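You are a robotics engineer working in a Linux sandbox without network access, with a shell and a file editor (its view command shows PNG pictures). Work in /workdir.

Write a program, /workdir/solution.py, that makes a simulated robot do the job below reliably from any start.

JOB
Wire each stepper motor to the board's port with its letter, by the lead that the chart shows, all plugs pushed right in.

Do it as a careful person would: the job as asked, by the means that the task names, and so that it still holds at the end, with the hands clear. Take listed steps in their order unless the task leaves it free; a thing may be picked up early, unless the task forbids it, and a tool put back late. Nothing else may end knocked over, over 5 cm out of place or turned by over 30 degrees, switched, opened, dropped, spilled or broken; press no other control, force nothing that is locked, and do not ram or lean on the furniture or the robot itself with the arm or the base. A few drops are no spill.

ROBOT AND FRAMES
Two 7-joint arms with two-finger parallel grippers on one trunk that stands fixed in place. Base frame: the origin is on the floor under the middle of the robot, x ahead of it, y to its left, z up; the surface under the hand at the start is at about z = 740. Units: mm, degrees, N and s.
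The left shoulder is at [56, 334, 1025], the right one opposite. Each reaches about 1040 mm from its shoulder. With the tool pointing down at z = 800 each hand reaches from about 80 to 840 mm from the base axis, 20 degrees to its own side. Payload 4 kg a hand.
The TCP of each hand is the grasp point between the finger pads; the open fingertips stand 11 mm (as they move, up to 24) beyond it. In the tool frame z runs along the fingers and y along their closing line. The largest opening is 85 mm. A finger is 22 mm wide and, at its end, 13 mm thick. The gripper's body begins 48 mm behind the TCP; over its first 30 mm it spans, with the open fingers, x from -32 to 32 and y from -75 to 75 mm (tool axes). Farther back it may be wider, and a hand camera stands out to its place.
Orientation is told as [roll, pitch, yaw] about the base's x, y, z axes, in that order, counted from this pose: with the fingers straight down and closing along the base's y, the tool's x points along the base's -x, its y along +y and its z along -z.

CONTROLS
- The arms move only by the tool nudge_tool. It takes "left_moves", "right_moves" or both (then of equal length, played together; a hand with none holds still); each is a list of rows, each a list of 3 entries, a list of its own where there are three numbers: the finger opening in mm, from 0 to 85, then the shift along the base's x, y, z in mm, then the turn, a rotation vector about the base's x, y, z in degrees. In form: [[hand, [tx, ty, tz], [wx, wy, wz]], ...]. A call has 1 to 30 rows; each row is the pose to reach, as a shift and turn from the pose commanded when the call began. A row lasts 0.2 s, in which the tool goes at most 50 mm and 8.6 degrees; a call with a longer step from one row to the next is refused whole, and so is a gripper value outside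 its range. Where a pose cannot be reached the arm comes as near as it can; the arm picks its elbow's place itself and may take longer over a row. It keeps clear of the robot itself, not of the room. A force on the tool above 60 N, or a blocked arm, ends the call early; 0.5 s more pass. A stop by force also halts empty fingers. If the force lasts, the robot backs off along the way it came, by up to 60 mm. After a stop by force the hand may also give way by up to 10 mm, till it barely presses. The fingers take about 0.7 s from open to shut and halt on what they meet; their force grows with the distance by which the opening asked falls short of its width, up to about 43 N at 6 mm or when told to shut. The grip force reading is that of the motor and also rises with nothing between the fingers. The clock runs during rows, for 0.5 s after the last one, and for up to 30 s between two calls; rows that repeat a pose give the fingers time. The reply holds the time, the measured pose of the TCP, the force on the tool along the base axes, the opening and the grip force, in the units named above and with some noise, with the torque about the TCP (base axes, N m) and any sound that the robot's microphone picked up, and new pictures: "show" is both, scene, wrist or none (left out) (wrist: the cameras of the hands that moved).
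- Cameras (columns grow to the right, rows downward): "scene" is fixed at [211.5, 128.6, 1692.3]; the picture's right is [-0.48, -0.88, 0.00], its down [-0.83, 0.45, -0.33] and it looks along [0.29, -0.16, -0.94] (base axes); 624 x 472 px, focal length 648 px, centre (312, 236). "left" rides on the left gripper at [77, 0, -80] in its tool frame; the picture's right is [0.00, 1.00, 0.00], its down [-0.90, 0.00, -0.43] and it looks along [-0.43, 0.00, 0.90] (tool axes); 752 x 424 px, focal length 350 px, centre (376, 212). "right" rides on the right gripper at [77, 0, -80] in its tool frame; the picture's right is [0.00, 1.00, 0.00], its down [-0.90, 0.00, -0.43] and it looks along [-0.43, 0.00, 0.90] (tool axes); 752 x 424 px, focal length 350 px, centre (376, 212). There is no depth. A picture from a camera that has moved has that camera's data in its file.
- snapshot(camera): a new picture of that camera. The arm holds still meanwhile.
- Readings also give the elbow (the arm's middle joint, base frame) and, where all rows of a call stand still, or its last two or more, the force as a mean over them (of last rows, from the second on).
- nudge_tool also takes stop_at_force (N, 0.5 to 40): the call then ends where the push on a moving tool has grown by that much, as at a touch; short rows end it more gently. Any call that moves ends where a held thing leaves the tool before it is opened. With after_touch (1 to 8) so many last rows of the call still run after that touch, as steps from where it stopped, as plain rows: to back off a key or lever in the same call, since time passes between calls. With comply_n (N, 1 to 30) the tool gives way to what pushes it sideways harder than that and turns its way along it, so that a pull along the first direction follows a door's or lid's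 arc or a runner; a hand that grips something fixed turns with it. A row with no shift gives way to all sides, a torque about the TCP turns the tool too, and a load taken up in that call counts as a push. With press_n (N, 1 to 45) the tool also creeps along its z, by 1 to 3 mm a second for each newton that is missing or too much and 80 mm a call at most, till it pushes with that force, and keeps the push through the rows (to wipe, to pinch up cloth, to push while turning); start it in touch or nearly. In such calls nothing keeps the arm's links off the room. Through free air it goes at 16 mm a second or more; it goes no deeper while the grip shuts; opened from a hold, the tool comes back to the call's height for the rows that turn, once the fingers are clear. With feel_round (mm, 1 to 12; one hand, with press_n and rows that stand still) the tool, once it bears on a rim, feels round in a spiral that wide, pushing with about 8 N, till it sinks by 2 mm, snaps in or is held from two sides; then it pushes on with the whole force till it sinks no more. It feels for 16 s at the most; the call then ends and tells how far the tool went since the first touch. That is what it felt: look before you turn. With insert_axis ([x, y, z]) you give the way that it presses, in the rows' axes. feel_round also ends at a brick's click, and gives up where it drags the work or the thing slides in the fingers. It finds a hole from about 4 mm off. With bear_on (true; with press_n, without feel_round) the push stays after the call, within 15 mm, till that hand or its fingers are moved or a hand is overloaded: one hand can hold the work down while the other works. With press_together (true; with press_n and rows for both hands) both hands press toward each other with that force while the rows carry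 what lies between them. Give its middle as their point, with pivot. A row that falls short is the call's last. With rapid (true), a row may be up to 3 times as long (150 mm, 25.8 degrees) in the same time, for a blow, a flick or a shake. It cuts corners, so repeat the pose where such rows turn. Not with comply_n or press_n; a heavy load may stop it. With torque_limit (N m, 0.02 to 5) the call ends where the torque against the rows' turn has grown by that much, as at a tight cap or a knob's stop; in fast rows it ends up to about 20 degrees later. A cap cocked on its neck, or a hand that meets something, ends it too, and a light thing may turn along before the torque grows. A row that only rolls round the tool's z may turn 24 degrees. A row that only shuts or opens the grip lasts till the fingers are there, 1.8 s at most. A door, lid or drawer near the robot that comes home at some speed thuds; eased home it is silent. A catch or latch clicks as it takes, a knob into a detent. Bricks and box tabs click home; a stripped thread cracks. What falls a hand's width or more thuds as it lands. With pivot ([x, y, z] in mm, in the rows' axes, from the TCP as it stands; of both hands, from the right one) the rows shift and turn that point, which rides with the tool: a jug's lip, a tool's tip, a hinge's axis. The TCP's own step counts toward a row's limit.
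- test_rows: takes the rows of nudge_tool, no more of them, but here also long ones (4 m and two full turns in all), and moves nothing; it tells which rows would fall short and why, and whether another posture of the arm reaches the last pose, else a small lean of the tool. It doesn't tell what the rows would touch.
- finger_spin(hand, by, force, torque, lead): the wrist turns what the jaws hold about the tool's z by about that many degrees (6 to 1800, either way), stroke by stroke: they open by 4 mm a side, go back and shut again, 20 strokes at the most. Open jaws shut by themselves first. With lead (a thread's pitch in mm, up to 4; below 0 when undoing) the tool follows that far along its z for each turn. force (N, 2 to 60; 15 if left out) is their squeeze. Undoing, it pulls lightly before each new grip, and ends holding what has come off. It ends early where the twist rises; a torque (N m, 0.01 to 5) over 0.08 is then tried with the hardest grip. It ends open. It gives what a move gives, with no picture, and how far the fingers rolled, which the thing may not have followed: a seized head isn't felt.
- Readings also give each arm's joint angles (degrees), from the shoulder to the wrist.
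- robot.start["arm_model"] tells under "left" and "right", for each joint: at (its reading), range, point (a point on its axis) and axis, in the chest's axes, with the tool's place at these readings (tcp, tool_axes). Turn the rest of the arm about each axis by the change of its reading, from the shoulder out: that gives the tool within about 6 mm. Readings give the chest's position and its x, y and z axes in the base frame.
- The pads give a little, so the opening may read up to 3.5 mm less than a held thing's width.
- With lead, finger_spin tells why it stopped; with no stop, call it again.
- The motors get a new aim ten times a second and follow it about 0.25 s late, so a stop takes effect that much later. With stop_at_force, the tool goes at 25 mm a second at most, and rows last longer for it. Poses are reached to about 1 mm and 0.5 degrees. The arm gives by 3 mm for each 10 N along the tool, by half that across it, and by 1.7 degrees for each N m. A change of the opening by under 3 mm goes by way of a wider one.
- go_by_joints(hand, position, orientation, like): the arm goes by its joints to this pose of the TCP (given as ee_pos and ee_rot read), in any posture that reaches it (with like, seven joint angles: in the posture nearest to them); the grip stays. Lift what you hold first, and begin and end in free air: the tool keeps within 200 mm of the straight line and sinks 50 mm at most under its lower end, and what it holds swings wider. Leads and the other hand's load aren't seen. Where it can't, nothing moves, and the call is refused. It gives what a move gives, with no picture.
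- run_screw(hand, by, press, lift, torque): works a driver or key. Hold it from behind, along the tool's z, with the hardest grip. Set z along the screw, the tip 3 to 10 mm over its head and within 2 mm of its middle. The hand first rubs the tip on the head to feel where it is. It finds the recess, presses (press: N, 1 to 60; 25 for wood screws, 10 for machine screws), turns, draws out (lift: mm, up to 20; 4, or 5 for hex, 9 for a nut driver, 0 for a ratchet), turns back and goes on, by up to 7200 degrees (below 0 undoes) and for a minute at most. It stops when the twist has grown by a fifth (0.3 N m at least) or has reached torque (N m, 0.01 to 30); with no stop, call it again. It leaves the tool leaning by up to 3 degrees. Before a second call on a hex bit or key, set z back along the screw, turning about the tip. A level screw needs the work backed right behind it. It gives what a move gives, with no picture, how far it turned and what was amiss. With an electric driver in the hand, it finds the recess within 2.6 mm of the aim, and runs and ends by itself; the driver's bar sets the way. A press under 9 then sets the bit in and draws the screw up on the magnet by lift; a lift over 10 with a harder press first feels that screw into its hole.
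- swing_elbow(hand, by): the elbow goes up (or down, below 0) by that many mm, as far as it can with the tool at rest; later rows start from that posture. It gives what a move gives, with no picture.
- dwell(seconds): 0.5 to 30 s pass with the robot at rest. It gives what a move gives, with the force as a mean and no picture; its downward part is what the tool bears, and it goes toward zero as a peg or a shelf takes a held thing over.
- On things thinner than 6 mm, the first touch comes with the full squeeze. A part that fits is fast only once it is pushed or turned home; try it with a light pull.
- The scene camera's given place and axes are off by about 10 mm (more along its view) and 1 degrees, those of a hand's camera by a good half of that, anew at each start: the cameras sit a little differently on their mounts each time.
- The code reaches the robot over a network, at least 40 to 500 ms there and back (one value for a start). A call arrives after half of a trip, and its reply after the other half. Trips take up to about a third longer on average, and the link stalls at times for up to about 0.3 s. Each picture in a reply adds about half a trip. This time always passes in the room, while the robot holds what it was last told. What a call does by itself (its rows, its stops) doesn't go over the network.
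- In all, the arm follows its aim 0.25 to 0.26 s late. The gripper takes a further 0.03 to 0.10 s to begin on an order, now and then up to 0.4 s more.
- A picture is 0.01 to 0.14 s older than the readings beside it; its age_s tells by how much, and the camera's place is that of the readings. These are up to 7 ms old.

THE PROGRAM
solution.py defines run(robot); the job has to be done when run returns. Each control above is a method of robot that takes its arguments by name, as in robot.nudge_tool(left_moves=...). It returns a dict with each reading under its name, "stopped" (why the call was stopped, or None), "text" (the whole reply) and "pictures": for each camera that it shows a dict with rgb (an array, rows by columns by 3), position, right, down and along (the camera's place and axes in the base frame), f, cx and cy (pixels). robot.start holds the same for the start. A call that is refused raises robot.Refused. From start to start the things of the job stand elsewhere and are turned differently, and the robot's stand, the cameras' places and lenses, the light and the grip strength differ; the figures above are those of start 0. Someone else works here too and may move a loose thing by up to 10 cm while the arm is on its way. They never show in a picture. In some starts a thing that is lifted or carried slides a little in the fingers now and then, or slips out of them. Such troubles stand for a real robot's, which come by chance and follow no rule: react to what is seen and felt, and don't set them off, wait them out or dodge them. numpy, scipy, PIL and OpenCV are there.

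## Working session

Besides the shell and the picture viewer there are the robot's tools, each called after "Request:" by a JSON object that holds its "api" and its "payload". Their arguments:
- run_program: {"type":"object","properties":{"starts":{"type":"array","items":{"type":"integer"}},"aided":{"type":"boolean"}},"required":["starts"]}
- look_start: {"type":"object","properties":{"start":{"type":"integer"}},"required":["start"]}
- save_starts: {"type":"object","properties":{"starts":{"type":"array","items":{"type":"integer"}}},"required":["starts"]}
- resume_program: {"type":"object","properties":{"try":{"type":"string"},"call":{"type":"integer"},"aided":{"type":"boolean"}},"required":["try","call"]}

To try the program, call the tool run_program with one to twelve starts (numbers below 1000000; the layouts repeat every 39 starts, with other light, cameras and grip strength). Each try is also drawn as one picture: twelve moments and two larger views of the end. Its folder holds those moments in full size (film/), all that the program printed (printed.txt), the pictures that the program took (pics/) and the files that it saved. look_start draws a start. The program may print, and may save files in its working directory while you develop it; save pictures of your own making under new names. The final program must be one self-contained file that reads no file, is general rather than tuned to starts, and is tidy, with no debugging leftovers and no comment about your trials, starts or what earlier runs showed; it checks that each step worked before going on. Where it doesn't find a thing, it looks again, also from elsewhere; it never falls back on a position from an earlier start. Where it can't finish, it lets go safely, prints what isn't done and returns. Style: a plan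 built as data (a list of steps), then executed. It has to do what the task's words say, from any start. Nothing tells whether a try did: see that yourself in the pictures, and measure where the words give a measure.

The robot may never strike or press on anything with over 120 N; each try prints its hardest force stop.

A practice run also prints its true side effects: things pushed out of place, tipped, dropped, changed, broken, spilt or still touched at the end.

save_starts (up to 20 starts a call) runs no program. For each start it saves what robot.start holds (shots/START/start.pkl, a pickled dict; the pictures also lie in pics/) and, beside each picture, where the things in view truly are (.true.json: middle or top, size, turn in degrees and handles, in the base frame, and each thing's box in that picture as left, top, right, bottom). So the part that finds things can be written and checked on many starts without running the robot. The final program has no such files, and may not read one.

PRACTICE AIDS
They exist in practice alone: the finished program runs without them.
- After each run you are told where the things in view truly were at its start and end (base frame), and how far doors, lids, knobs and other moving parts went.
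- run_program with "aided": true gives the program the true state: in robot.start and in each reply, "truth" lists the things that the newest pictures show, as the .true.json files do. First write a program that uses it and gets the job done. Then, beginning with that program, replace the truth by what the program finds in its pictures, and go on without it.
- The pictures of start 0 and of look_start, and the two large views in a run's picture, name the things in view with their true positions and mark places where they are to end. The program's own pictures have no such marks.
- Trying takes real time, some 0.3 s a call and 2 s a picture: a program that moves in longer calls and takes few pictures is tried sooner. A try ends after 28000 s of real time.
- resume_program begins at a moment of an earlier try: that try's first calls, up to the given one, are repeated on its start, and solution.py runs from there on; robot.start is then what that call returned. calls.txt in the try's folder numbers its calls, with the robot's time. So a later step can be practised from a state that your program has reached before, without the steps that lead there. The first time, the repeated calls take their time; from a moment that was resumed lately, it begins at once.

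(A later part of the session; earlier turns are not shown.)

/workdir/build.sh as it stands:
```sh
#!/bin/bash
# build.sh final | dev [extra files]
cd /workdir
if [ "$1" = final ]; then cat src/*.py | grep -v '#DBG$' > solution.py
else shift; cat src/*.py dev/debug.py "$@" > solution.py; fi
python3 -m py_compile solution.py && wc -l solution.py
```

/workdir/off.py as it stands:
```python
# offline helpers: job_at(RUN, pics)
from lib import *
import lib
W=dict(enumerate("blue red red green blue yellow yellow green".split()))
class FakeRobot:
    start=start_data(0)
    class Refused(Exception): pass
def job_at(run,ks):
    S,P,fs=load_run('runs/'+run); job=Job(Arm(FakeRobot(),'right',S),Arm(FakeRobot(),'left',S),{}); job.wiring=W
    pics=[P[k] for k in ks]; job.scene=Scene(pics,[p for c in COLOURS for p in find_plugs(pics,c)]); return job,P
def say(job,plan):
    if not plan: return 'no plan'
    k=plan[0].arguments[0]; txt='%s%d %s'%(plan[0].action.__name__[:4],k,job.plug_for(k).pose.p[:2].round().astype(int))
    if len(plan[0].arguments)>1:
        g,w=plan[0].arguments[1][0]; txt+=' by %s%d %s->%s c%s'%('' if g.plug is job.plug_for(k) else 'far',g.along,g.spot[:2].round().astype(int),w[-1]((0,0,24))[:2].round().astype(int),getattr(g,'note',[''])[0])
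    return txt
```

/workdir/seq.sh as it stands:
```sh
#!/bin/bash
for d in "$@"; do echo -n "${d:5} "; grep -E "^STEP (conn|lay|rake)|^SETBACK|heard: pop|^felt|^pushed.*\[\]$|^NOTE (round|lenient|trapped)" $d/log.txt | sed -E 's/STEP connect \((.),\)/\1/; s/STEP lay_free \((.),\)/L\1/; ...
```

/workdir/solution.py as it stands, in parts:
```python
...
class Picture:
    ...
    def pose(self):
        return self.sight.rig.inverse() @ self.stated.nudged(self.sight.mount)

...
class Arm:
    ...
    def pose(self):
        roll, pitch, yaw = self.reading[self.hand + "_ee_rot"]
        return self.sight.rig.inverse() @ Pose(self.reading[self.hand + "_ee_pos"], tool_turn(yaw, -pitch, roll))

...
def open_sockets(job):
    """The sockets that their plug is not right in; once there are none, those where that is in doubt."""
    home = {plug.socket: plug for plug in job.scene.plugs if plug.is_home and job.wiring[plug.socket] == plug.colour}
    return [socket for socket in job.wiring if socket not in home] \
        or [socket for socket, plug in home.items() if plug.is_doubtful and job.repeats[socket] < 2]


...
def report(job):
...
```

Request:
{"api": "run_program", "payload": {"starts": [318,324,328,329,330,332,333,336,344,347,348,314]}}

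```text
start 318: the program ran to its end; ended at 540 s after 226 calls; force stops 0; side effects: none; picture: runs/035_start318/film.png
truly, at the start (base frame, mm): green motor lead middle [401.0, -76.0, 743.0]; green plug middle [282.0, 63.0, 746.0], turned 40.0 degrees; green plug middle [518.0, -215.0, 746.0], turned -140.0 degrees; red motor lead middle [478.0, 62.0, 743.0]; red plug middle [333.0, 173.0, 746.0], turned 53.0 degrees; red plug middle [624.0, -48.0, 746.0], turned -127.0 degrees; yellow motor lead middle [676.0, -71.0, 743.0]; yellow plug middle [542.0, 51.0, 746.0], turned 40.0 degrees; yellow plug middle [831.0, -165.0, 746.0], turned -114.0 degrees; blue motor lead middle [554.0, -54.0, 743.0]; blue plug middle [395.0, 37.0, 746.0], turned 61.0 degrees; blue plug middle [713.0, -143.0, 746.0], turned -120.0 degrees; wiring chart middle [755.0, 209.0, 873.0], turned -44.0 degrees
truly, at the end (base frame, mm): green motor lead middle [574.0, -80.0, 767.0]; green plug middle [553.0, 55.0, 780.0], turned -45.0 degrees; green plug middle [704.0, -95.0, 780.0], turned -45.0 degrees; red motor lead middle [429.0, 47.0, 762.0]; red plug middle [478.0, 131.0, 780.0], turned -45.0 degrees; red plug middle [528.0, 81.0, 780.0], turned -45.0 degrees; yellow motor lead middle [565.0, -91.0, 761.0]; yellow plug middle [604.0, 4.0, 780.0], turned -45.0 degrees; yellow plug middle [655.0, -46.0, 780.0], turned -45.0 degrees; blue motor lead middle [444.0, 51.0, 764.0]; blue plug middle [428.0, 181.0, 780.0], turned -45.0 degrees; blue plug middle [579.0, 30.0, 780.0], turned -45.0 degrees; wiring chart middle [755.0, 209.0, 873.0], turned -44.0 degrees
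truly, parts that move: little finger link turns from 0 (shut) to 95 (open) degrees: 85 at the start, 85 to 85 on the way, 85 at the end; little finger tip turns from 0 (shut) to 95 (open) degrees: 85 at the start, 85 to 85 on the way, 85 at the end
lay_free (port Z) failed: the lead slipped out of the fingers
All eight plugs are right in.

start 324: the program ran to its end; ended at 628 s after 267 calls; force stops 0; side effects: none; picture: runs/035_start324/film.png
truly, at the start (base frame, mm): green motor lead middle [477.0, -11.0, 743.0]; green plug middle [342.0, 111.0, 746.0], turned 48.0 degrees; green plug middle [611.0, -135.0, 746.0], turned -132.0 degrees; red motor lead middle [482.0, 59.0, 743.0]; red plug middle [350.0, 184.0, 746.0], turned 47.0 degrees; red plug middle [616.0, -66.0, 746.0], turned -133.0 degrees; yellow motor lead middle [628.0, 55.0, 744.0]; yellow plug middle [535.0, 212.0, 747.0], turned 27.0 degrees; yellow plug middle [734.0, -93.0, 746.0], turned -142.0 degrees; blue motor lead middle [522.0, 162.0, 743.0]; blue plug middle [376.0, 269.0, 746.0], turned 49.0 degrees; blue plug middle [668.0, 55.0, 746.0], turned -133.0 degrees
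truly, at the end (base frame, mm): green motor lead middle [614.0, 27.0, 758.0]; green plug middle [589.0, 162.0, 780.0], turned -45.0 degrees; green plug middle [739.0, 11.0, 780.0], turned -45.0 degrees; red motor lead middle [467.0, 150.0, 761.0]; red plug middle [513.0, 237.0, 780.0], turned -45.0 degrees; red plug middle [563.0, 187.0, 780.0], turned -45.0 degrees; yellow motor lead middle [592.0, 49.0, 770.0]; yellow plug middle [640.0, 111.0, 780.0], turned -45.0 degrees; yellow plug middle [690.0, 60.0, 780.0], turned -45.0 degrees; blue motor lead middle [507.0, 151.0, 763.0]; blue plug middle [463.0, 287.0, 780.0], turned -45.0 degrees; blue plug middle [614.0, 136.0, 780.0], turned -44.0 degrees; wiring chart middle [746.0, 324.0, 873.0], turned -46.0 degrees
truly, parts that move: little finger link turns from 0 (shut) to 95 (open) degrees: 85 at the start, 85 to 85 on the way, 85 at the end; little finger tip turns from 0 (shut) to 95 (open) degrees: 85 at the start, 85 to 85 on the way, 85 at the end
All eight plugs are right in.

start 328: the program ran to its end; ended at 457 s after 174 calls; force stops 0; side effects: none; picture: runs/035_start328/film.png
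truly, at the start (base frame, mm): green motor lead middle [277.0, -199.0, 743.0]; green plug middle [278.0, -16.0, 746.0], turned 0.0 degrees; green plug middle [276.0, -381.0, 746.0], turned 180.0 degrees; red motor lead middle [326.0, -371.0, 743.0]; red plug middle [311.0, -190.0, 746.0], turned 5.0 degrees; red plug middle [343.0, -553.0, 746.0], turned -175.0 degrees; yellow motor lead middle [467.0, -263.0, 743.0]; yellow plug middle [465.0, -81.0, 746.0], turned 0.0 degrees; yellow plug middle [467.0, -446.0, 746.0], turned -180.0 degrees; blue motor lead middle [400.0, -354.0, 743.0]; blue plug middle [357.0, -176.0, 746.0], turned 14.0 degrees; blue plug middle [443.0, -531.0, 746.0], turned -166.0 degrees; printed robot hand middle [436.0, -671.0, 818.0], turned -90.0 degrees; little finger link middle [380.0, -833.0, 795.0], turned to 85.0 degrees (shut 0.0, open 95.0); printed little finger middle [398.0, -833.0, 780.0], turned -90.0 degrees; little finger tip middle [361.0, -834.0, 782.0], turned to 85.0 degrees (shut 0.0, open 95.0)
truly, at the end (base frame, mm): green motor lead middle [399.0, -362.0, 768.0]; green plug middle [481.0, -252.0, 780.0], turned -90.0 degrees; green plug middle [481.0, -465.0, 780.0], turned -90.0 degrees; red motor lead middle [387.0, -174.0, 761.0]; red plug middle [481.0, -145.0, 780.0], turned -90.0 degrees; red plug middle [481.0, -216.0, 780.0], turned -90.0 degrees; yellow motor lead middle [385.0, -365.0, 761.0]; yellow plug middle [481.0, -324.0, 780.0], turned -90.0 degrees; yellow plug middle [481.0, -395.0, 780.0], turned -90.0 degrees; blue motor lead middle [400.0, -178.0, 763.0]; blue plug middle [481.0, -75.0, 780.0], turned -90.0 degrees; blue plug middle [481.0, -288.0, 780.0], turned -90.0 degrees; wiring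 chart middle [722.0, -238.0, 873.0], turned -92.0 degrees
truly, parts that move: little finger link turns from 0 (shut) to 95 (open) degrees: 85 at the start, 85 to 85 on the way, 85 at the end; little finger tip turns from 0 (shut) to 95 (open) degrees: 85 at the start, 85 to 85 on the way, 85 at the end
All eight plugs are right in.

start 329: the program ran to its end; ended at 479 s after 196 calls; force stops 0; side effects: none; picture: runs/035_start329/film.png
truly, at the start (base frame, mm): green motor lead middle [499.0, -142.0, 743.0]; green plug middle [352.0, -35.0, 746.0], turned 54.0 degrees; green plug middle [647.0, -250.0, 746.0], turned -126.0 degrees; red motor lead middle [416.0, -15.0, 743.0]; red plug middle [292.0, 119.0, 746.0], turned 43.0 degrees; red plug middle [541.0, -148.0, 746.0], turned -137.0 degrees; yellow motor lead middle [479.0, -5.0, 743.0]; yellow plug middle [353.0, 128.0, 746.0], turned 43.0 degrees; yellow plug middle [603.0, -139.0, 746.0], turned -137.0 degrees; blue motor lead middle [589.0, -20.0, 743.0]; blue plug middle [458.0, 106.0, 746.0], turned 46.0 degrees; blue plug middle [722.0, -146.0, 746.0], turned -134.0 degrees; wiring chart middle [765.0, 191.0, 873.0], turned -49.0 degrees
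truly, at the end (base frame, mm): green motor lead middle [573.0, -80.0, 768.0]; green plug middle [553.0, 56.0, 780.0], turned -45.0 degrees; green plug middle [704.0, -95.0, 780.0], turned -45.0 degrees; red motor lead middle [431.0, 45.0, 761.0]; red plug middle [478.0, 131.0, 780.0], turned -45.0 degrees; red plug middle [528.0, 81.0, 780.0], turned -45.0 degrees; yellow motor lead middle [567.0, -92.0, 761.0]; yellow plug middle [604.0, 4.0, 780.0], turned -45.0 degrees; yellow plug middle [655.0, -46.0, 780.0], turned -45.0 degrees; blue motor lead middle [445.0, 50.0, 763.0]; blue plug middle [428.0, 181.0, 780.0], turned -45.0 degrees; blue plug middle [579.0, 30.0, 780.0], turned -45.0 degrees; wiring chart middle [765.0, 191.0, 873.0], turned -49.0 degrees
truly, parts that move: little finger link turns from 0 (shut) to 95 (open) degrees: 85 at the start, 85 to 85 on the way, 85 at the end; little finger tip turns from 0 (shut) to 95 (open) degrees: 85 at the start, 85 to 85 on the way, 85 at the end
lay_free (port X) failed: the lead slipped out of the fingers
All eight plugs are right in.

start 330: the program ran to its end; ended at 462 s after 175 calls; force stops 0; side effects: none; picture: runs/035_start330/film.png
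truly, at the start (base frame, mm): green motor lead middle [526.0, -106.0, 746.0]; green plug middle [399.0, 24.0, 747.0], turned -135.0 degrees; green plug middle [655.0, -235.0, 746.0], turned 43.0 degrees; red motor lead middle [392.0, -1.0, 743.0]; red plug middle [280.0, 143.0, 746.0], turned 43.0 degrees; red plug middle [478.0, -160.0, 746.0], turned -157.0 degrees; yellow motor lead middle [549.0, -111.0, 747.0]; yellow plug middle [454.0, 46.0, 747.0], turned -45.0 degrees; yellow plug middle [651.0, -262.0, 748.0], turned -50.0 degrees; blue motor lead middle [478.0, -43.0, 745.0]; blue plug middle [391.0, 116.0, 746.0], turned 26.0 degrees; blue plug middle [593.0, -183.0, 751.0], turned -133.0 degrees; wiring chart middle [759.0, 212.0, 873.0], turned -46.0 degrees; printed robot hand middle [818.0, -272.0, 818.0], turned -45.0 degrees
truly, at the end (base frame, mm): green motor lead middle [569.0, -75.0, 772.0]; green plug middle [553.0, 55.0, 780.0], turned 135.0 degrees; green plug middle [704.0, -95.0, 780.0], turned 135.0 degrees; red motor lead middle [431.0, 45.0, 762.0]; red plug middle [478.0, 131.0, 780.0], turned -45.0 degrees; red plug middle [528.0, 81.0, 780.0], turned -45.0 degrees; yellow motor lead middle [560.0, -84.0, 768.0]; yellow plug middle [604.0, 5.0, 780.0], turned 134.0 degrees; yellow plug middle [655.0, -46.0, 780.0], turned 135.0 degrees; blue motor lead middle [445.0, 50.0, 764.0]; blue plug middle [428.0, 181.0, 780.0], turned -45.0 degrees; blue plug middle [579.0, 30.0, 780.0], turned -45.0 degrees; wiring chart middle [759.0, 212.0, 873.0], turned -46.0 degrees
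truly, parts that move: little finger link turns from 0 (shut) to 95 (open) degrees: 85 at the start, 85 to 85 on the way, 85 at the end; little finger tip turns from 0 (shut) to 95 (open) degrees: 85 at the start, 85 to 85 on the way, 85 at the end
All eight plugs are right in.

start 332: the program ran to its end; ended at 480 s after 197 calls; force stops 0; side effects: none; picture: runs/035_start332/film.png
truly, at the start (base frame, mm): green motor lead middle [459.0, -120.0, 743.0]; green plug middle [331.0, 10.0, 746.0], turned 44.0 degrees; green plug middle [586.0, -251.0, 746.0], turned -136.0 degrees; red motor lead middle [446.0, -24.0, 743.0]; red plug middle [329.0, 116.0, 746.0], turned 40.0 degrees; red plug middle [565.0, -162.0, 746.0], turned -140.0 degrees; yellow motor lead middle [536.0, -67.0, 743.0]; yellow plug middle [405.0, 59.0, 746.0], turned 46.0 degrees; yellow plug middle [667.0, -195.0, 746.0], turned -134.0 degrees; blue motor lead middle [515.0, 71.0, 743.0]; blue plug middle [387.0, 201.0, 746.0], turned 45.0 degrees; blue plug middle [644.0, -59.0, 746.0], turned -135.0 degrees; wiring chart middle [710.0, 239.0, 873.0], turned -47.0 degrees
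truly, at the end (base frame, mm): green motor lead middle [573.0, -80.0, 768.0]; green plug middle [553.0, 55.0, 780.0], turned -45.0 degrees; green plug middle [704.0, -95.0, 780.0], turned -45.0 degrees; red motor lead middle [464.0, 26.0, 760.0]; red plug middle [478.0, 131.0, 780.0], turned -45.0 degrees; red plug middle [528.0, 81.0, 780.0], turned -45.0 degrees; yellow motor lead middle [553.0, -61.0, 761.0]; yellow plug middle [604.0, 4.0, 780.0], turned -45.0 degrees; yellow plug middle [655.0, -46.0, 780.0], turned -45.0 degrees; blue motor lead middle [446.0, 52.0, 759.0]; blue plug middle [428.0, 181.0, 780.0], turned -45.0 degrees; blue plug middle [579.0, 30.0, 780.0], turned -45.0 degrees; wiring chart middle [710.0, 239.0, 873.0], turned -47.0 degrees
truly, parts that move: little finger link turns from 0 (shut) to 95 (open) degrees: 85 at the start, 85 to 85 on the way, 85 at the end; little finger tip turns from 0 (shut) to 95 (open) degrees: 85 at the start, 85 to 85 on the way, 85 at the end
All eight plugs are right in.

start 333: the program ran to its end; ended at 550 s after 209 calls; force stops 0; side effects: none; picture: runs/035_start333/film.png
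truly, at the start (base frame, mm): green motor lead middle [507.0, -15.0, 744.0]; green plug middle [345.0, 60.0, 747.0], turned 75.0 degrees; green plug middle [653.0, -123.0, 746.0], turned -130.0 degrees; red motor lead middle [427.0, 58.0, 743.0]; red plug middle [324.0, 209.0, 746.0], turned 39.0 degrees; red plug middle [534.0, -90.0, 746.0], turned -140.0 degrees; yellow motor lead middle [636.0, 85.0, 743.0]; yellow plug middle [511.0, 218.0, 746.0], turned 43.0 degrees; yellow plug middle [761.0, -48.0, 746.0], turned -137.0 degrees; blue motor lead middle [559.0, 112.0, 743.0]; blue plug middle [434.0, 245.0, 746.0], turned 43.0 degrees; blue plug middle [685.0, -20.0, 746.0], turned -137.0 degrees; wiring chart middle [789.0, 288.0, 873.0], turned -47.0 degrees
truly, at the end (base frame, mm): green motor lead middle [609.0, 27.0, 765.0]; green plug middle [589.0, 161.0, 780.0], turned -45.0 degrees; green plug middle [739.0, 11.0, 780.0], turned -45.0 degrees; red motor lead middle [467.0, 150.0, 762.0]; red plug middle [513.0, 237.0, 780.0], turned -45.0 degrees; red plug middle [563.0, 187.0, 780.0], turned -45.0 degrees; yellow motor lead middle [602.0, 14.0, 762.0]; yellow plug middle [640.0, 111.0, 780.0], turned -45.0 degrees; yellow plug middle [690.0, 60.0, 780.0], turned -45.0 degrees; blue motor lead middle [480.0, 157.0, 762.0]; blue plug middle [464.0, 287.0, 780.0], turned -45.0 degrees; blue plug middle [614.0, 136.0, 780.0], turned -45.0 degrees; wiring chart middle [789.0, 288.0, 873.0], turned -47.0 degrees
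truly, parts that move: little finger link turns from 0 (shut) to 95 (open) degrees: 85 at the start, 85 to 85 on the way, 85 at the end; little finger tip turns from 0 (shut) to 95 (open) degrees: 85 at the start, 85 to 85 on the way, 85 at the end
All eight plugs are right in.

start 336: the program ran to its end; ended at 508 s after 202 calls; force stops 0; side effects: none; picture: runs/035_start336/film.png
truly, at the start (base frame, mm): green motor lead middle [538.0, -139.0, 743.0]; green plug middle [375.0, -57.0, 747.0], turned 68.0 degrees; green plug middle [696.0, -230.0, 746.0], turned -120.0 degrees; red motor lead middle [447.0, -108.0, 743.0]; red plug middle [333.0, 34.0, 746.0], turned 42.0 degrees; red plug middle [560.0, -252.0, 746.0], turned -142.0 degrees; yellow motor lead middle [635.0, -31.0, 743.0]; yellow plug middle [495.0, 85.0, 746.0], turned 49.0 degrees; yellow plug middle [769.0, -156.0, 746.0], turned -136.0 degrees; blue motor lead middle [506.0, 31.0, 743.0]; blue plug middle [356.0, 135.0, 746.0], turned 56.0 degrees; blue plug middle [656.0, -73.0, 746.0], turned -125.0 degrees; wiring chart middle [775.0, 186.0, 873.0], turned -48.0 degrees
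truly, at the end (base frame, mm): green motor lead middle [573.0, -80.0, 769.0]; green plug middle [553.0, 56.0, 780.0], turned -45.0 degrees; green plug middle [704.0, -95.0, 780.0], turned -45.0 degrees; red motor lead middle [432.0, 44.0, 762.0]; red plug middle [477.0, 131.0, 780.0], turned -45.0 degrees; red plug middle [528.0, 81.0, 780.0], turned -45.0 degrees; yellow motor lead middle [565.0, -91.0, 762.0]; yellow plug middle [604.0, 4.0, 780.0], turned -45.0 degrees; yellow plug middle [655.0, -46.0, 780.0], turned -45.0 degrees; blue motor lead middle [445.0, 51.0, 763.0]; blue plug middle [428.0, 181.0, 780.0], turned -45.0 degrees; blue plug middle [579.0, 30.0, 780.0], turned -45.0 degrees; wiring chart middle [775.0, 186.0, 873.0], turned -48.0 degrees
truly, parts that move: little finger link turns from 0 (shut) to 95 (open) degrees: 85 at the start, 85 to 85 on the way, 85 at the end; little finger tip turns from 0 (shut) to 95 (open) degrees: 85 at the start, 85 to 85 on the way, 85 at the end
All eight plugs are right in.

start 344: the program ran to its end; ended at 694 s after 267 calls; force stops 0; side effects: none; picture: runs/035_start344/film.png
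truly, at the start (base frame, mm): green motor lead middle [516.0, -106.0, 743.0]; green plug middle [361.0, -13.0, 746.0], turned 53.0 degrees; green plug middle [685.0, -152.0, 746.0], turned -91.0 degrees; red motor lead middle [550.0, -127.0, 745.0]; red plug middle [444.0, 13.0, 746.0], turned 24.0 degrees; red plug middle [697.0, -231.0, 746.0], turned -119.0 degrees; yellow motor lead middle [633.0, -33.0, 743.0]; yellow plug middle [491.0, 82.0, 746.0], turned 51.0 degrees; yellow plug middle [775.0, -148.0, 746.0], turned -129.0 degrees; blue motor lead middle [476.0, 65.0, 743.0]; blue plug middle [338.0, 184.0, 746.0], turned 49.0 degrees; blue plug middle [615.0, -54.0, 746.0], turned -131.0 degrees; wiring chart middle [715.0, 222.0, 873.0], turned -47.0 degrees; printed robot hand middle [818.0, -272.0, 818.0], turned -45.0 degrees
truly, at the end (base frame, mm): green motor lead middle [574.0, -66.0, 762.0]; green plug middle [553.0, 55.0, 780.0], turned -45.0 degrees; green plug middle [704.0, -95.0, 780.0], turned -45.0 degrees; red motor lead middle [486.0, 34.0, 772.0]; red plug middle [478.0, 131.0, 780.0], turned -45.0 degrees; red plug middle [528.0, 81.0, 780.0], turned -44.0 degrees; yellow motor lead middle [561.0, -51.0, 756.0]; yellow plug middle [604.0, 4.0, 780.0], turned -45.0 degrees; yellow plug middle [655.0, -46.0, 780.0], turned -45.0 degrees; blue motor lead middle [446.0, 51.0, 759.0]; blue plug middle [428.0, 181.0, 780.0], turned -45.0 degrees; blue plug middle [579.0, 30.0, 780.0], turned -45.0 degrees; wiring chart middle [715.0, 222.0, 873.0], turned -47.0 degrees
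lay_free (port E) failed: the fingers shut to 0.0 mm
All eight plugs are right in.

start 347: the program ran to its end; ended at 446 s after 174 calls; force stops 0; side effects: none; picture: runs/035_start347/film.png
truly, at the start (base frame, mm): green motor lead middle [432.0, -181.0, 743.0]; green plug middle [306.0, -49.0, 746.0], turned 44.0 degrees; green plug middle [557.0, -313.0, 746.0], turned -136.0 degrees; red motor lead middle [578.0, -143.0, 744.0]; red plug middle [509.0, 24.0, 747.0], turned 17.0 degrees; red plug middle [670.0, -300.0, 746.0], turned -147.0 degrees; yellow motor lead middle [464.0, -19.0, 743.0]; yellow plug middle [358.0, 128.0, 746.0], turned 41.0 degrees; yellow plug middle [568.0, -169.0, 746.0], turned -142.0 degrees; blue motor lead middle [517.0, -68.0, 744.0]; blue plug middle [348.0, -21.0, 747.0], turned 93.0 degrees; blue plug middle [655.0, -180.0, 746.0], turned -139.0 degrees; wiring chart middle [716.0, 158.0, 873.0], turned -45.0 degrees; printed robot hand middle [818.0, -343.0, 818.0], turned -45.0 degrees
truly, at the end (base frame, mm): green motor lead middle [573.0, -150.0, 768.0]; green plug middle [553.0, -15.0, 780.0], turned -45.0 degrees; green plug middle [704.0, -166.0, 780.0], turned -45.0 degrees; red motor lead middle [433.0, -29.0, 761.0]; red plug middle [478.0, 60.0, 779.0], turned -45.0 degrees; red plug middle [528.0, 10.0, 780.0], turned -45.0 degrees; yellow motor lead middle [571.0, -166.0, 760.0]; yellow plug middle [604.0, -66.0, 780.0], turned -45.0 degrees; yellow plug middle [655.0, -117.0, 780.0], turned -45.0 degrees; blue motor lead middle [445.0, -21.0, 762.0]; blue plug middle [428.0, 110.0, 780.0], turned -45.0 degrees; blue plug middle [579.0, -41.0, 780.0], turned -45.0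 degrees; wiring chart middle [716.0, 158.0, 873.0], turned -45.0 degrees
truly, parts that move: little finger link turns from 0 (shut) to 95 (open) degrees: 85 at the start, 85 to 85 on the way, 85 at the end; little finger tip turns from 0 (shut) to 95 (open) degrees: 85 at the start, 85 to 85 on the way, 85 at the end
All eight plugs are right in.

start 348: the program ran to its end; ended at 518 s after 214 calls; force stops 0; side effects: none; picture: runs/035_start348/film.png
truly, at the start (base frame, mm): green motor lead middle [541.0, -204.0, 743.0]; green plug middle [419.0, -69.0, 746.0], turned 42.0 degrees; green plug middle [663.0, -340.0, 746.0], turned -138.0 degrees; red motor lead middle [510.0, -95.0, 743.0]; red plug middle [383.0, 36.0, 746.0], turned 44.0 degrees; red plug middle [638.0, -225.0, 746.0], turned -136.0 degrees; yellow motor lead middle [603.0, -112.0, 743.0]; yellow plug middle [451.0, -10.0, 746.0], turned 56.0 degrees; yellow plug middle [753.0, -215.0, 746.0], turned -124.0 degrees; blue motor lead middle [572.0, 10.0, 743.0]; blue plug middle [439.0, 135.0, 746.0], turned 47.0 degrees; blue plug middle [706.0, -114.0, 746.0], turned -133.0 degrees; wiring chart middle [757.0, 198.0, 873.0], turned -44.0 degrees
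truly, at the end (base frame, mm): green motor lead middle [609.0, -115.0, 769.0]; green plug middle [589.0, 20.0, 780.0], turned -45.0 degrees; green plug middle [739.0, -131.0, 780.0], turned -45.0 degrees; red motor lead middle [467.0, 8.0, 762.0]; red plug middle [513.0, 96.0, 780.0], turned -45.0 degrees; red plug middle [563.0, 45.0, 780.0], turned -45.0 degrees; yellow motor lead middle [601.0, -127.0, 762.0]; yellow plug middle [640.0, -31.0, 780.0], turned -45.0 degrees; yellow plug middle [690.0, -81.0, 780.0], turned -45.0 degrees; blue motor lead middle [480.0, 15.0, 763.0]; blue plug middle [463.0, 145.0, 780.0], turned -45.0 degrees; blue plug middle [614.0, -5.0, 780.0], turned -45.0 degrees; wiring chart middle [757.0, 198.0, 873.0], turned -44.0 degrees
All eight plugs are right in.

start 314: the program ran to its end; ended at 467 s after 192 calls; force stops 0; side effects: none; picture: runs/035_start314/film.png
truly, at the start (base frame, mm): green motor lead middle [573.0, -55.0, 744.0]; green plug middle [448.0, 77.0, 747.0], turned 43.0 degrees; green plug middle [699.0, -187.0, 746.0], turned -135.0 degrees; red motor lead middle [431.0, 31.0, 743.0]; red plug middle [343.0, 190.0, 746.0], turned 33.0 degrees; red plug middle [487.0, -140.0, 746.0], turned -173.0 degrees; yellow motor lead middle [512.0, 3.0, 743.0]; yellow plug middle [400.0, 141.0, 746.0], turned 52.0 degrees; yellow plug middle [600.0, -155.0, 746.0], turned -148.0 degrees; blue motor lead middle [521.0, 94.0, 743.0]; blue plug middle [420.0, 246.0, 746.0], turned 34.0 degrees; blue plug middle [623.0, -58.0, 746.0], turned -146.0 degrees
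truly, at the end (base frame, mm): green motor lead middle [610.0, -44.0, 765.0]; green plug middle [589.0, 91.0, 780.0], turned -45.0 degrees; green plug middle [739.0, -60.0, 780.0], turned -45.0 degrees; red motor lead middle [467.0, 79.0, 762.0]; red plug middle [513.0, 166.0, 780.0], turned -45.0 degrees; red plug middle [563.0, 116.0, 780.0], turned -45.0 degrees; yellow motor lead middle [603.0, -57.0, 762.0]; yellow plug middle [640.0, 40.0, 780.0], turned -45.0 degrees; yellow plug middle [690.0, -10.0, 780.0], turned -45.0 degrees; blue motor lead middle [480.0, 86.0, 761.0]; blue plug middle [464.0, 216.0, 780.0], turned -45.0 degrees; blue plug middle [614.0, 65.0, 780.0], turned -45.0 degrees; wiring chart middle [776.0, 247.0, 873.0], turned -42.0 degrees
truly, parts that move: little finger link turns from 0 (shut) to 95 (open) degrees: 85 at the start, 85 to 85 on the way, 85 at the end; little finger tip turns from 0 (shut) to 95 (open) degrees: 85 at the start, 85 to 85 on the way, 85 at the end
All eight plugs are right in.
```

```bash
cd /workdir && cp -r src src_035 && ./seq.sh runs/035_* ; grep -h "heard" runs/035_*/log.txt | sed 's/.*heard/heard/' | cut -c1-40 | sort | uniq -c | sort -rn | head
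```

```text
035_start314 L3 L5 L2 R0 0 4 7 3 6 5 1 2 All eight plugs are right in.
035_start318 L6 L1 L4 ! L4 R5 6 5 m L7 3 7 1 2 4 o 0 All eight plugs are right in.
035_start324 R5 L4 L5 0 L2 3 7 L6 L1 L5 4 1 L6 2 6 5 o All eight plugs are right in.
035_start328 R6 R5 L2 6 5 4 o 0 7 3 1 2 o All eight plugs are right in.
035_start329 L5 L2 ! L2 0 m 4 6 5 m 1 2 7 3 All eight plugs are right in.
035_start330 5 6 L3 4 o 0 7 3 1 2 All eight plugs are right in.
035_start332 R4 L5 L2 L1 0 4 1 2 5 o 6 7 3 All eight plugs are right in.
035_start333 L5 L3 L6 0 4 3 7 5 6 m 1 2 All eight plugs are right in.
035_start336 R4 L5 L4 6 L5 5 4 o 0 7 3 m 1 2 All eight plugs are right in.
035_start344 L2 L6 L5 ! L4 L5 L1 L2 0 1 2 L7 4 6 L5 5 o 3 o 7 All eight plugs are right in.
035_start347 R1 L5 1 2 m 0 4 5 o 6 3 7 All eight plugs are right in.
035_start348 R0 R4 L5 L1 L2 0 4 6 5 3 7 1 2 o All eight plugs are right in.
    288 heard: snap']
```

View /workdir/runs/035_start344/film.png

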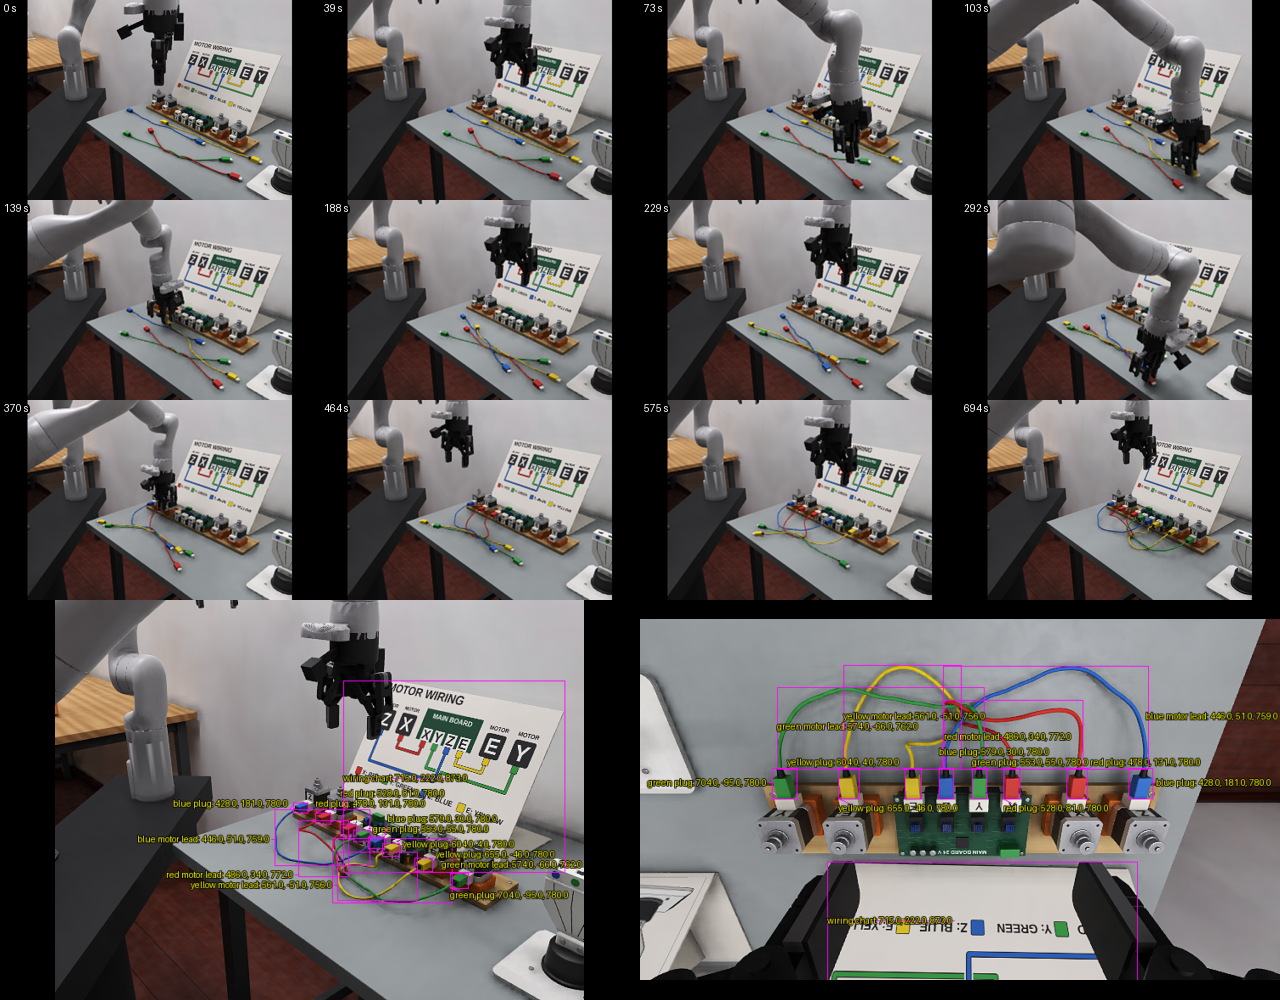

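```bash
cd /workdir && grep -c "NOTE meet" runs/035_*/log.txt; grep "NOTE meet\|NOTE twist" runs/035_*/log.txt; cat lib.py; ls runs/031_start285/pics | tail -8; cat t39.py | head -30
```

```text
runs/035_start314/log.txt:0
runs/035_start318/log.txt:0
runs/035_start324/log.txt:0
runs/035_start328/log.txt:0
runs/035_start329/log.txt:0
runs/035_start330/log.txt:1
runs/035_start332/log.txt:0
runs/035_start333/log.txt:0
runs/035_start336/log.txt:0
runs/035_start344/log.txt:0
runs/035_start347/log.txt:0
runs/035_start348/log.txt:0
runs/035_start330/log.txt:NOTE meet ([54.0, -110.0, 100.0], [0.0, -35.0, 120.0]) (np.float64(0.0), -90) 13.3
runs/035_start330/log.txt:NOTE twist 3.0 15.6
import glob,pickle,json,time
for f in sorted(glob.glob('/workdir/src/*.py')): exec(compile(open(f).read(),f,'exec'))
exec(open('/workdir/dev/debug.py').read()); trace=print
def start_data(i): return pickle.load(open(f'/workdir/shots/{i}/start.pkl','rb'))
def truth(i):
    T={}
    for c in ['scene','left','right']:
        for t in json.load(open(f'/workdir/shots/{i}/pics/000_{c}.true.json'))['things']:
            T[(t['name'],tuple(t.get('centre',t.get('top',()))))]=t
    return list(T.values())
def load_data(path):
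    c=json.load(open(path.replace('.png','.json'))); c['rgb']=cv2.imread(path)[:,:,::-1].copy(); return c
def load_pic(path,sight,opening=None,holding=False): return Picture(load_data(path),sight,opening,holding)
def bgr(p): return np.clip(p.rgb[:,:,::-1],0,255).astype(np.uint8).copy()
def eul(P): return Rotation.from_matrix(P.R).as_euler('xyz',degrees=True).round(1)
def draw(p,plugs,s=2):
    im=cv2.resize(bgr(p),None,fx=s,fy=s); im=(im*(0.6+0.4*cv2.resize(p.open_view,None,fx=s,fy=s))[...,None]).astype(np.uint8)
    I=lambda q:tuple(np.round((q+.5)*s-.5).astype(int).tolist())
    for pl in plugs:
        for q in expected_edges(p,PLUGS[pl.colour],pl.pose,1)[1]: cv2.circle(im,I(q),0,(255,0,255),-1)
        if pl.cable is not None:
            for q,w in zip(p.project(pl.cable),pl.cable): cv2.circle(im,I(q),1+int(w[2]/10),(255,255,255),1)
    return im

def load_run(d):
    log=pickle.load(open(d+'/log.pkl','rb')); S=Sight(Pose(*log[-1]['rig']),np.array(log[-1]['mount']))
    fs=[f for f in sorted(glob.glob(d+'/pics/*right.png')) if not f.endswith('000_right.png')]
    return S,[load_pic(f,S,l['opening'] if l['opening']>5 else 15,l['opening']<=5) for f,l in zip(fs,log)],fs
229_right.json
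229_right.png
236_right.json
236_right.png
237_right.json
237_right.png
238_right.json
238_right.png
import glob,re,collections,numpy as np
rows=[]
for f in sorted(glob.glob('runs/0*/log.txt')):
    if int(f[5:8]) not in (17,20,25,26,28,31) and int(f[5:8])<35: continue
    L=[l.strip() for l in open(f) if l.startswith(('STEP lay','STEP conn','STEP rake','NOTE stage','order','move','NOTE lenient','SETBACK'))]
    for i,l in enumerate(L):
        if l.startswith('STEP lay') and L[i-1].startswith('NOTE stage') and L[i-1].split()[2]==l[-3] and L[i+1].startswith('move') and L[i+2].startswith('order'):
            before=float(next(x for x in L[i::-1] if x.startswith('order')).split()[1]); after=float(L[i+2].split()[1])
            left,moved=map(float,L[i-1].split()[3:5]); cost=float(re.search(r'float64\((-?[\d.]+)',L[i+1]).group(1))
            rows.append((f[5:-8],int(l[-3]),left,moved,cost,round(before-after,1),'True' in L[i+1]))
rows.sort(key=lambda r:r[4]-r[2])
A=np.array([r[2:6] for r in rows]); d=A[:,2]-A[:,0]
for a,b in ((-20,-3),(-3,-1),(-1,1),(1,2),(2,3),(3,4.5),(4.5,20)):
    k=(d>=a)&(d<b); print(a,b,k.sum(),'gain mean %.1f'%A[k,3].mean(),'neg share %.2f'%(A[k,3]<=0).mean())
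for r in rows[-30:]: print(r)
```

```bash
cd /workdir && cat > t40.py <<'EOF'
from off import *
import lib
job,P=job_at('031_start285',[-3,-2,-1])
job.names={k:str(k) for k in W}
print([(p.colour,p.socket,p.pose.p.round().tolist()) for p in job.scene.plugs])
so=open_sockets(job); print(so)
for f in (wiring_plan,clearing_plan):
    plan=f(job,so); print(f.__name__,[(s.action.__name__,s.arguments[:1]) for s in plan])
report(job)
EOF
python3 t40.py 2>&1 | tail -8 | cut -c1-400
./build.sh final; python3 - <<'EOF'
import ast,re,builtins
src=open('/workdir/solution.py').read(); t=ast.parse(src)
defs={n.name for n in ast.walk(t) if isinstance(n,(ast.FunctionDef,ast.ClassDef))}
stores={n.id for n in ast.walk(t) if isinstance(n,ast.Name) and isinstance(n.ctx,ast.Store)}|{a.arg for n in ast.walk(t) if isinstance(n,ast.arguments) for a in n.args+n.kwonlyargs+[x for x in (n.vararg,n.kwarg) if x]}|{n.name for n in ast.walk(t) if isinstance(n,ast.ExceptHandler)}
imps={(a.asname or a.name) for n in ast.walk(t) if isinstance(n,(ast.Import,ast.ImportFrom)) for a in n.names}
loads={n.id for n in ast.walk(t) if isinstance(n,ast.Name) and isinstance(n.ctx,ast.Load)}
attrs={n.attr for n in ast.walk(t) if isinstance(n,ast.Attribute)}
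print('undefined',loads-defs-stores-imps-set(dir(builtins)))
print('unused',(defs|stores|imps)-loads-attrs)
for f in ast.walk(t):
    if isinstance(f,ast.FunctionDef):
        s={n.id for n in ast.walk(f) if isinstance(n,ast.Name) and isinstance(n.ctx,ast.Store)}|{a.arg for a in f.args.args}
        l={n.id for n in ast.walk(f) if isinstance(n,ast.Name) and isinstance(n.ctx,ast.Load)}
        if s-l-{'_','self'}: print(f.name,s-l-{'_','self'})
print(re.findall(r'.*(?:trace\(|debug|DBG|truth|open\(|pickle|trial|earlier|layout).*',src))
EOF
```

```text
[('red', 2, [-54.0, -11.0, 40.0]), ('red', 1, [-125.0, -11.0, 40.0]), ('green', 3, [-18.0, -11.0, 40.0]), ('green', 7, [195.0, -11.0, 40.0]), ('blue', None, [-93.0, -14.0, 8.0]), ('blue', 4, [18.0, -11.0, 40.0]), ('yellow', 5, [54.0, -11.0, 40.0]), ('yellow', 6, [125.0, -11.0, 40.0])]
[0]
order 8.8 (0,) set()
wiring_plan []
clearing_plan [('put_off', (2,)), ('lay_free', (2,)), ('survey', ())]
Not done: the blue plug in 0
1902 solution.py
undefined set()
unused {None, '_', '__matmul__', 'run', '__init__', '__call__'}
[]
```

```bash
cd /workdir && cp solution.py final_e30.py && md5sum solution.py
```

```text
7b204725bf67040689d4a3f2a5984aca  solution.py
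```

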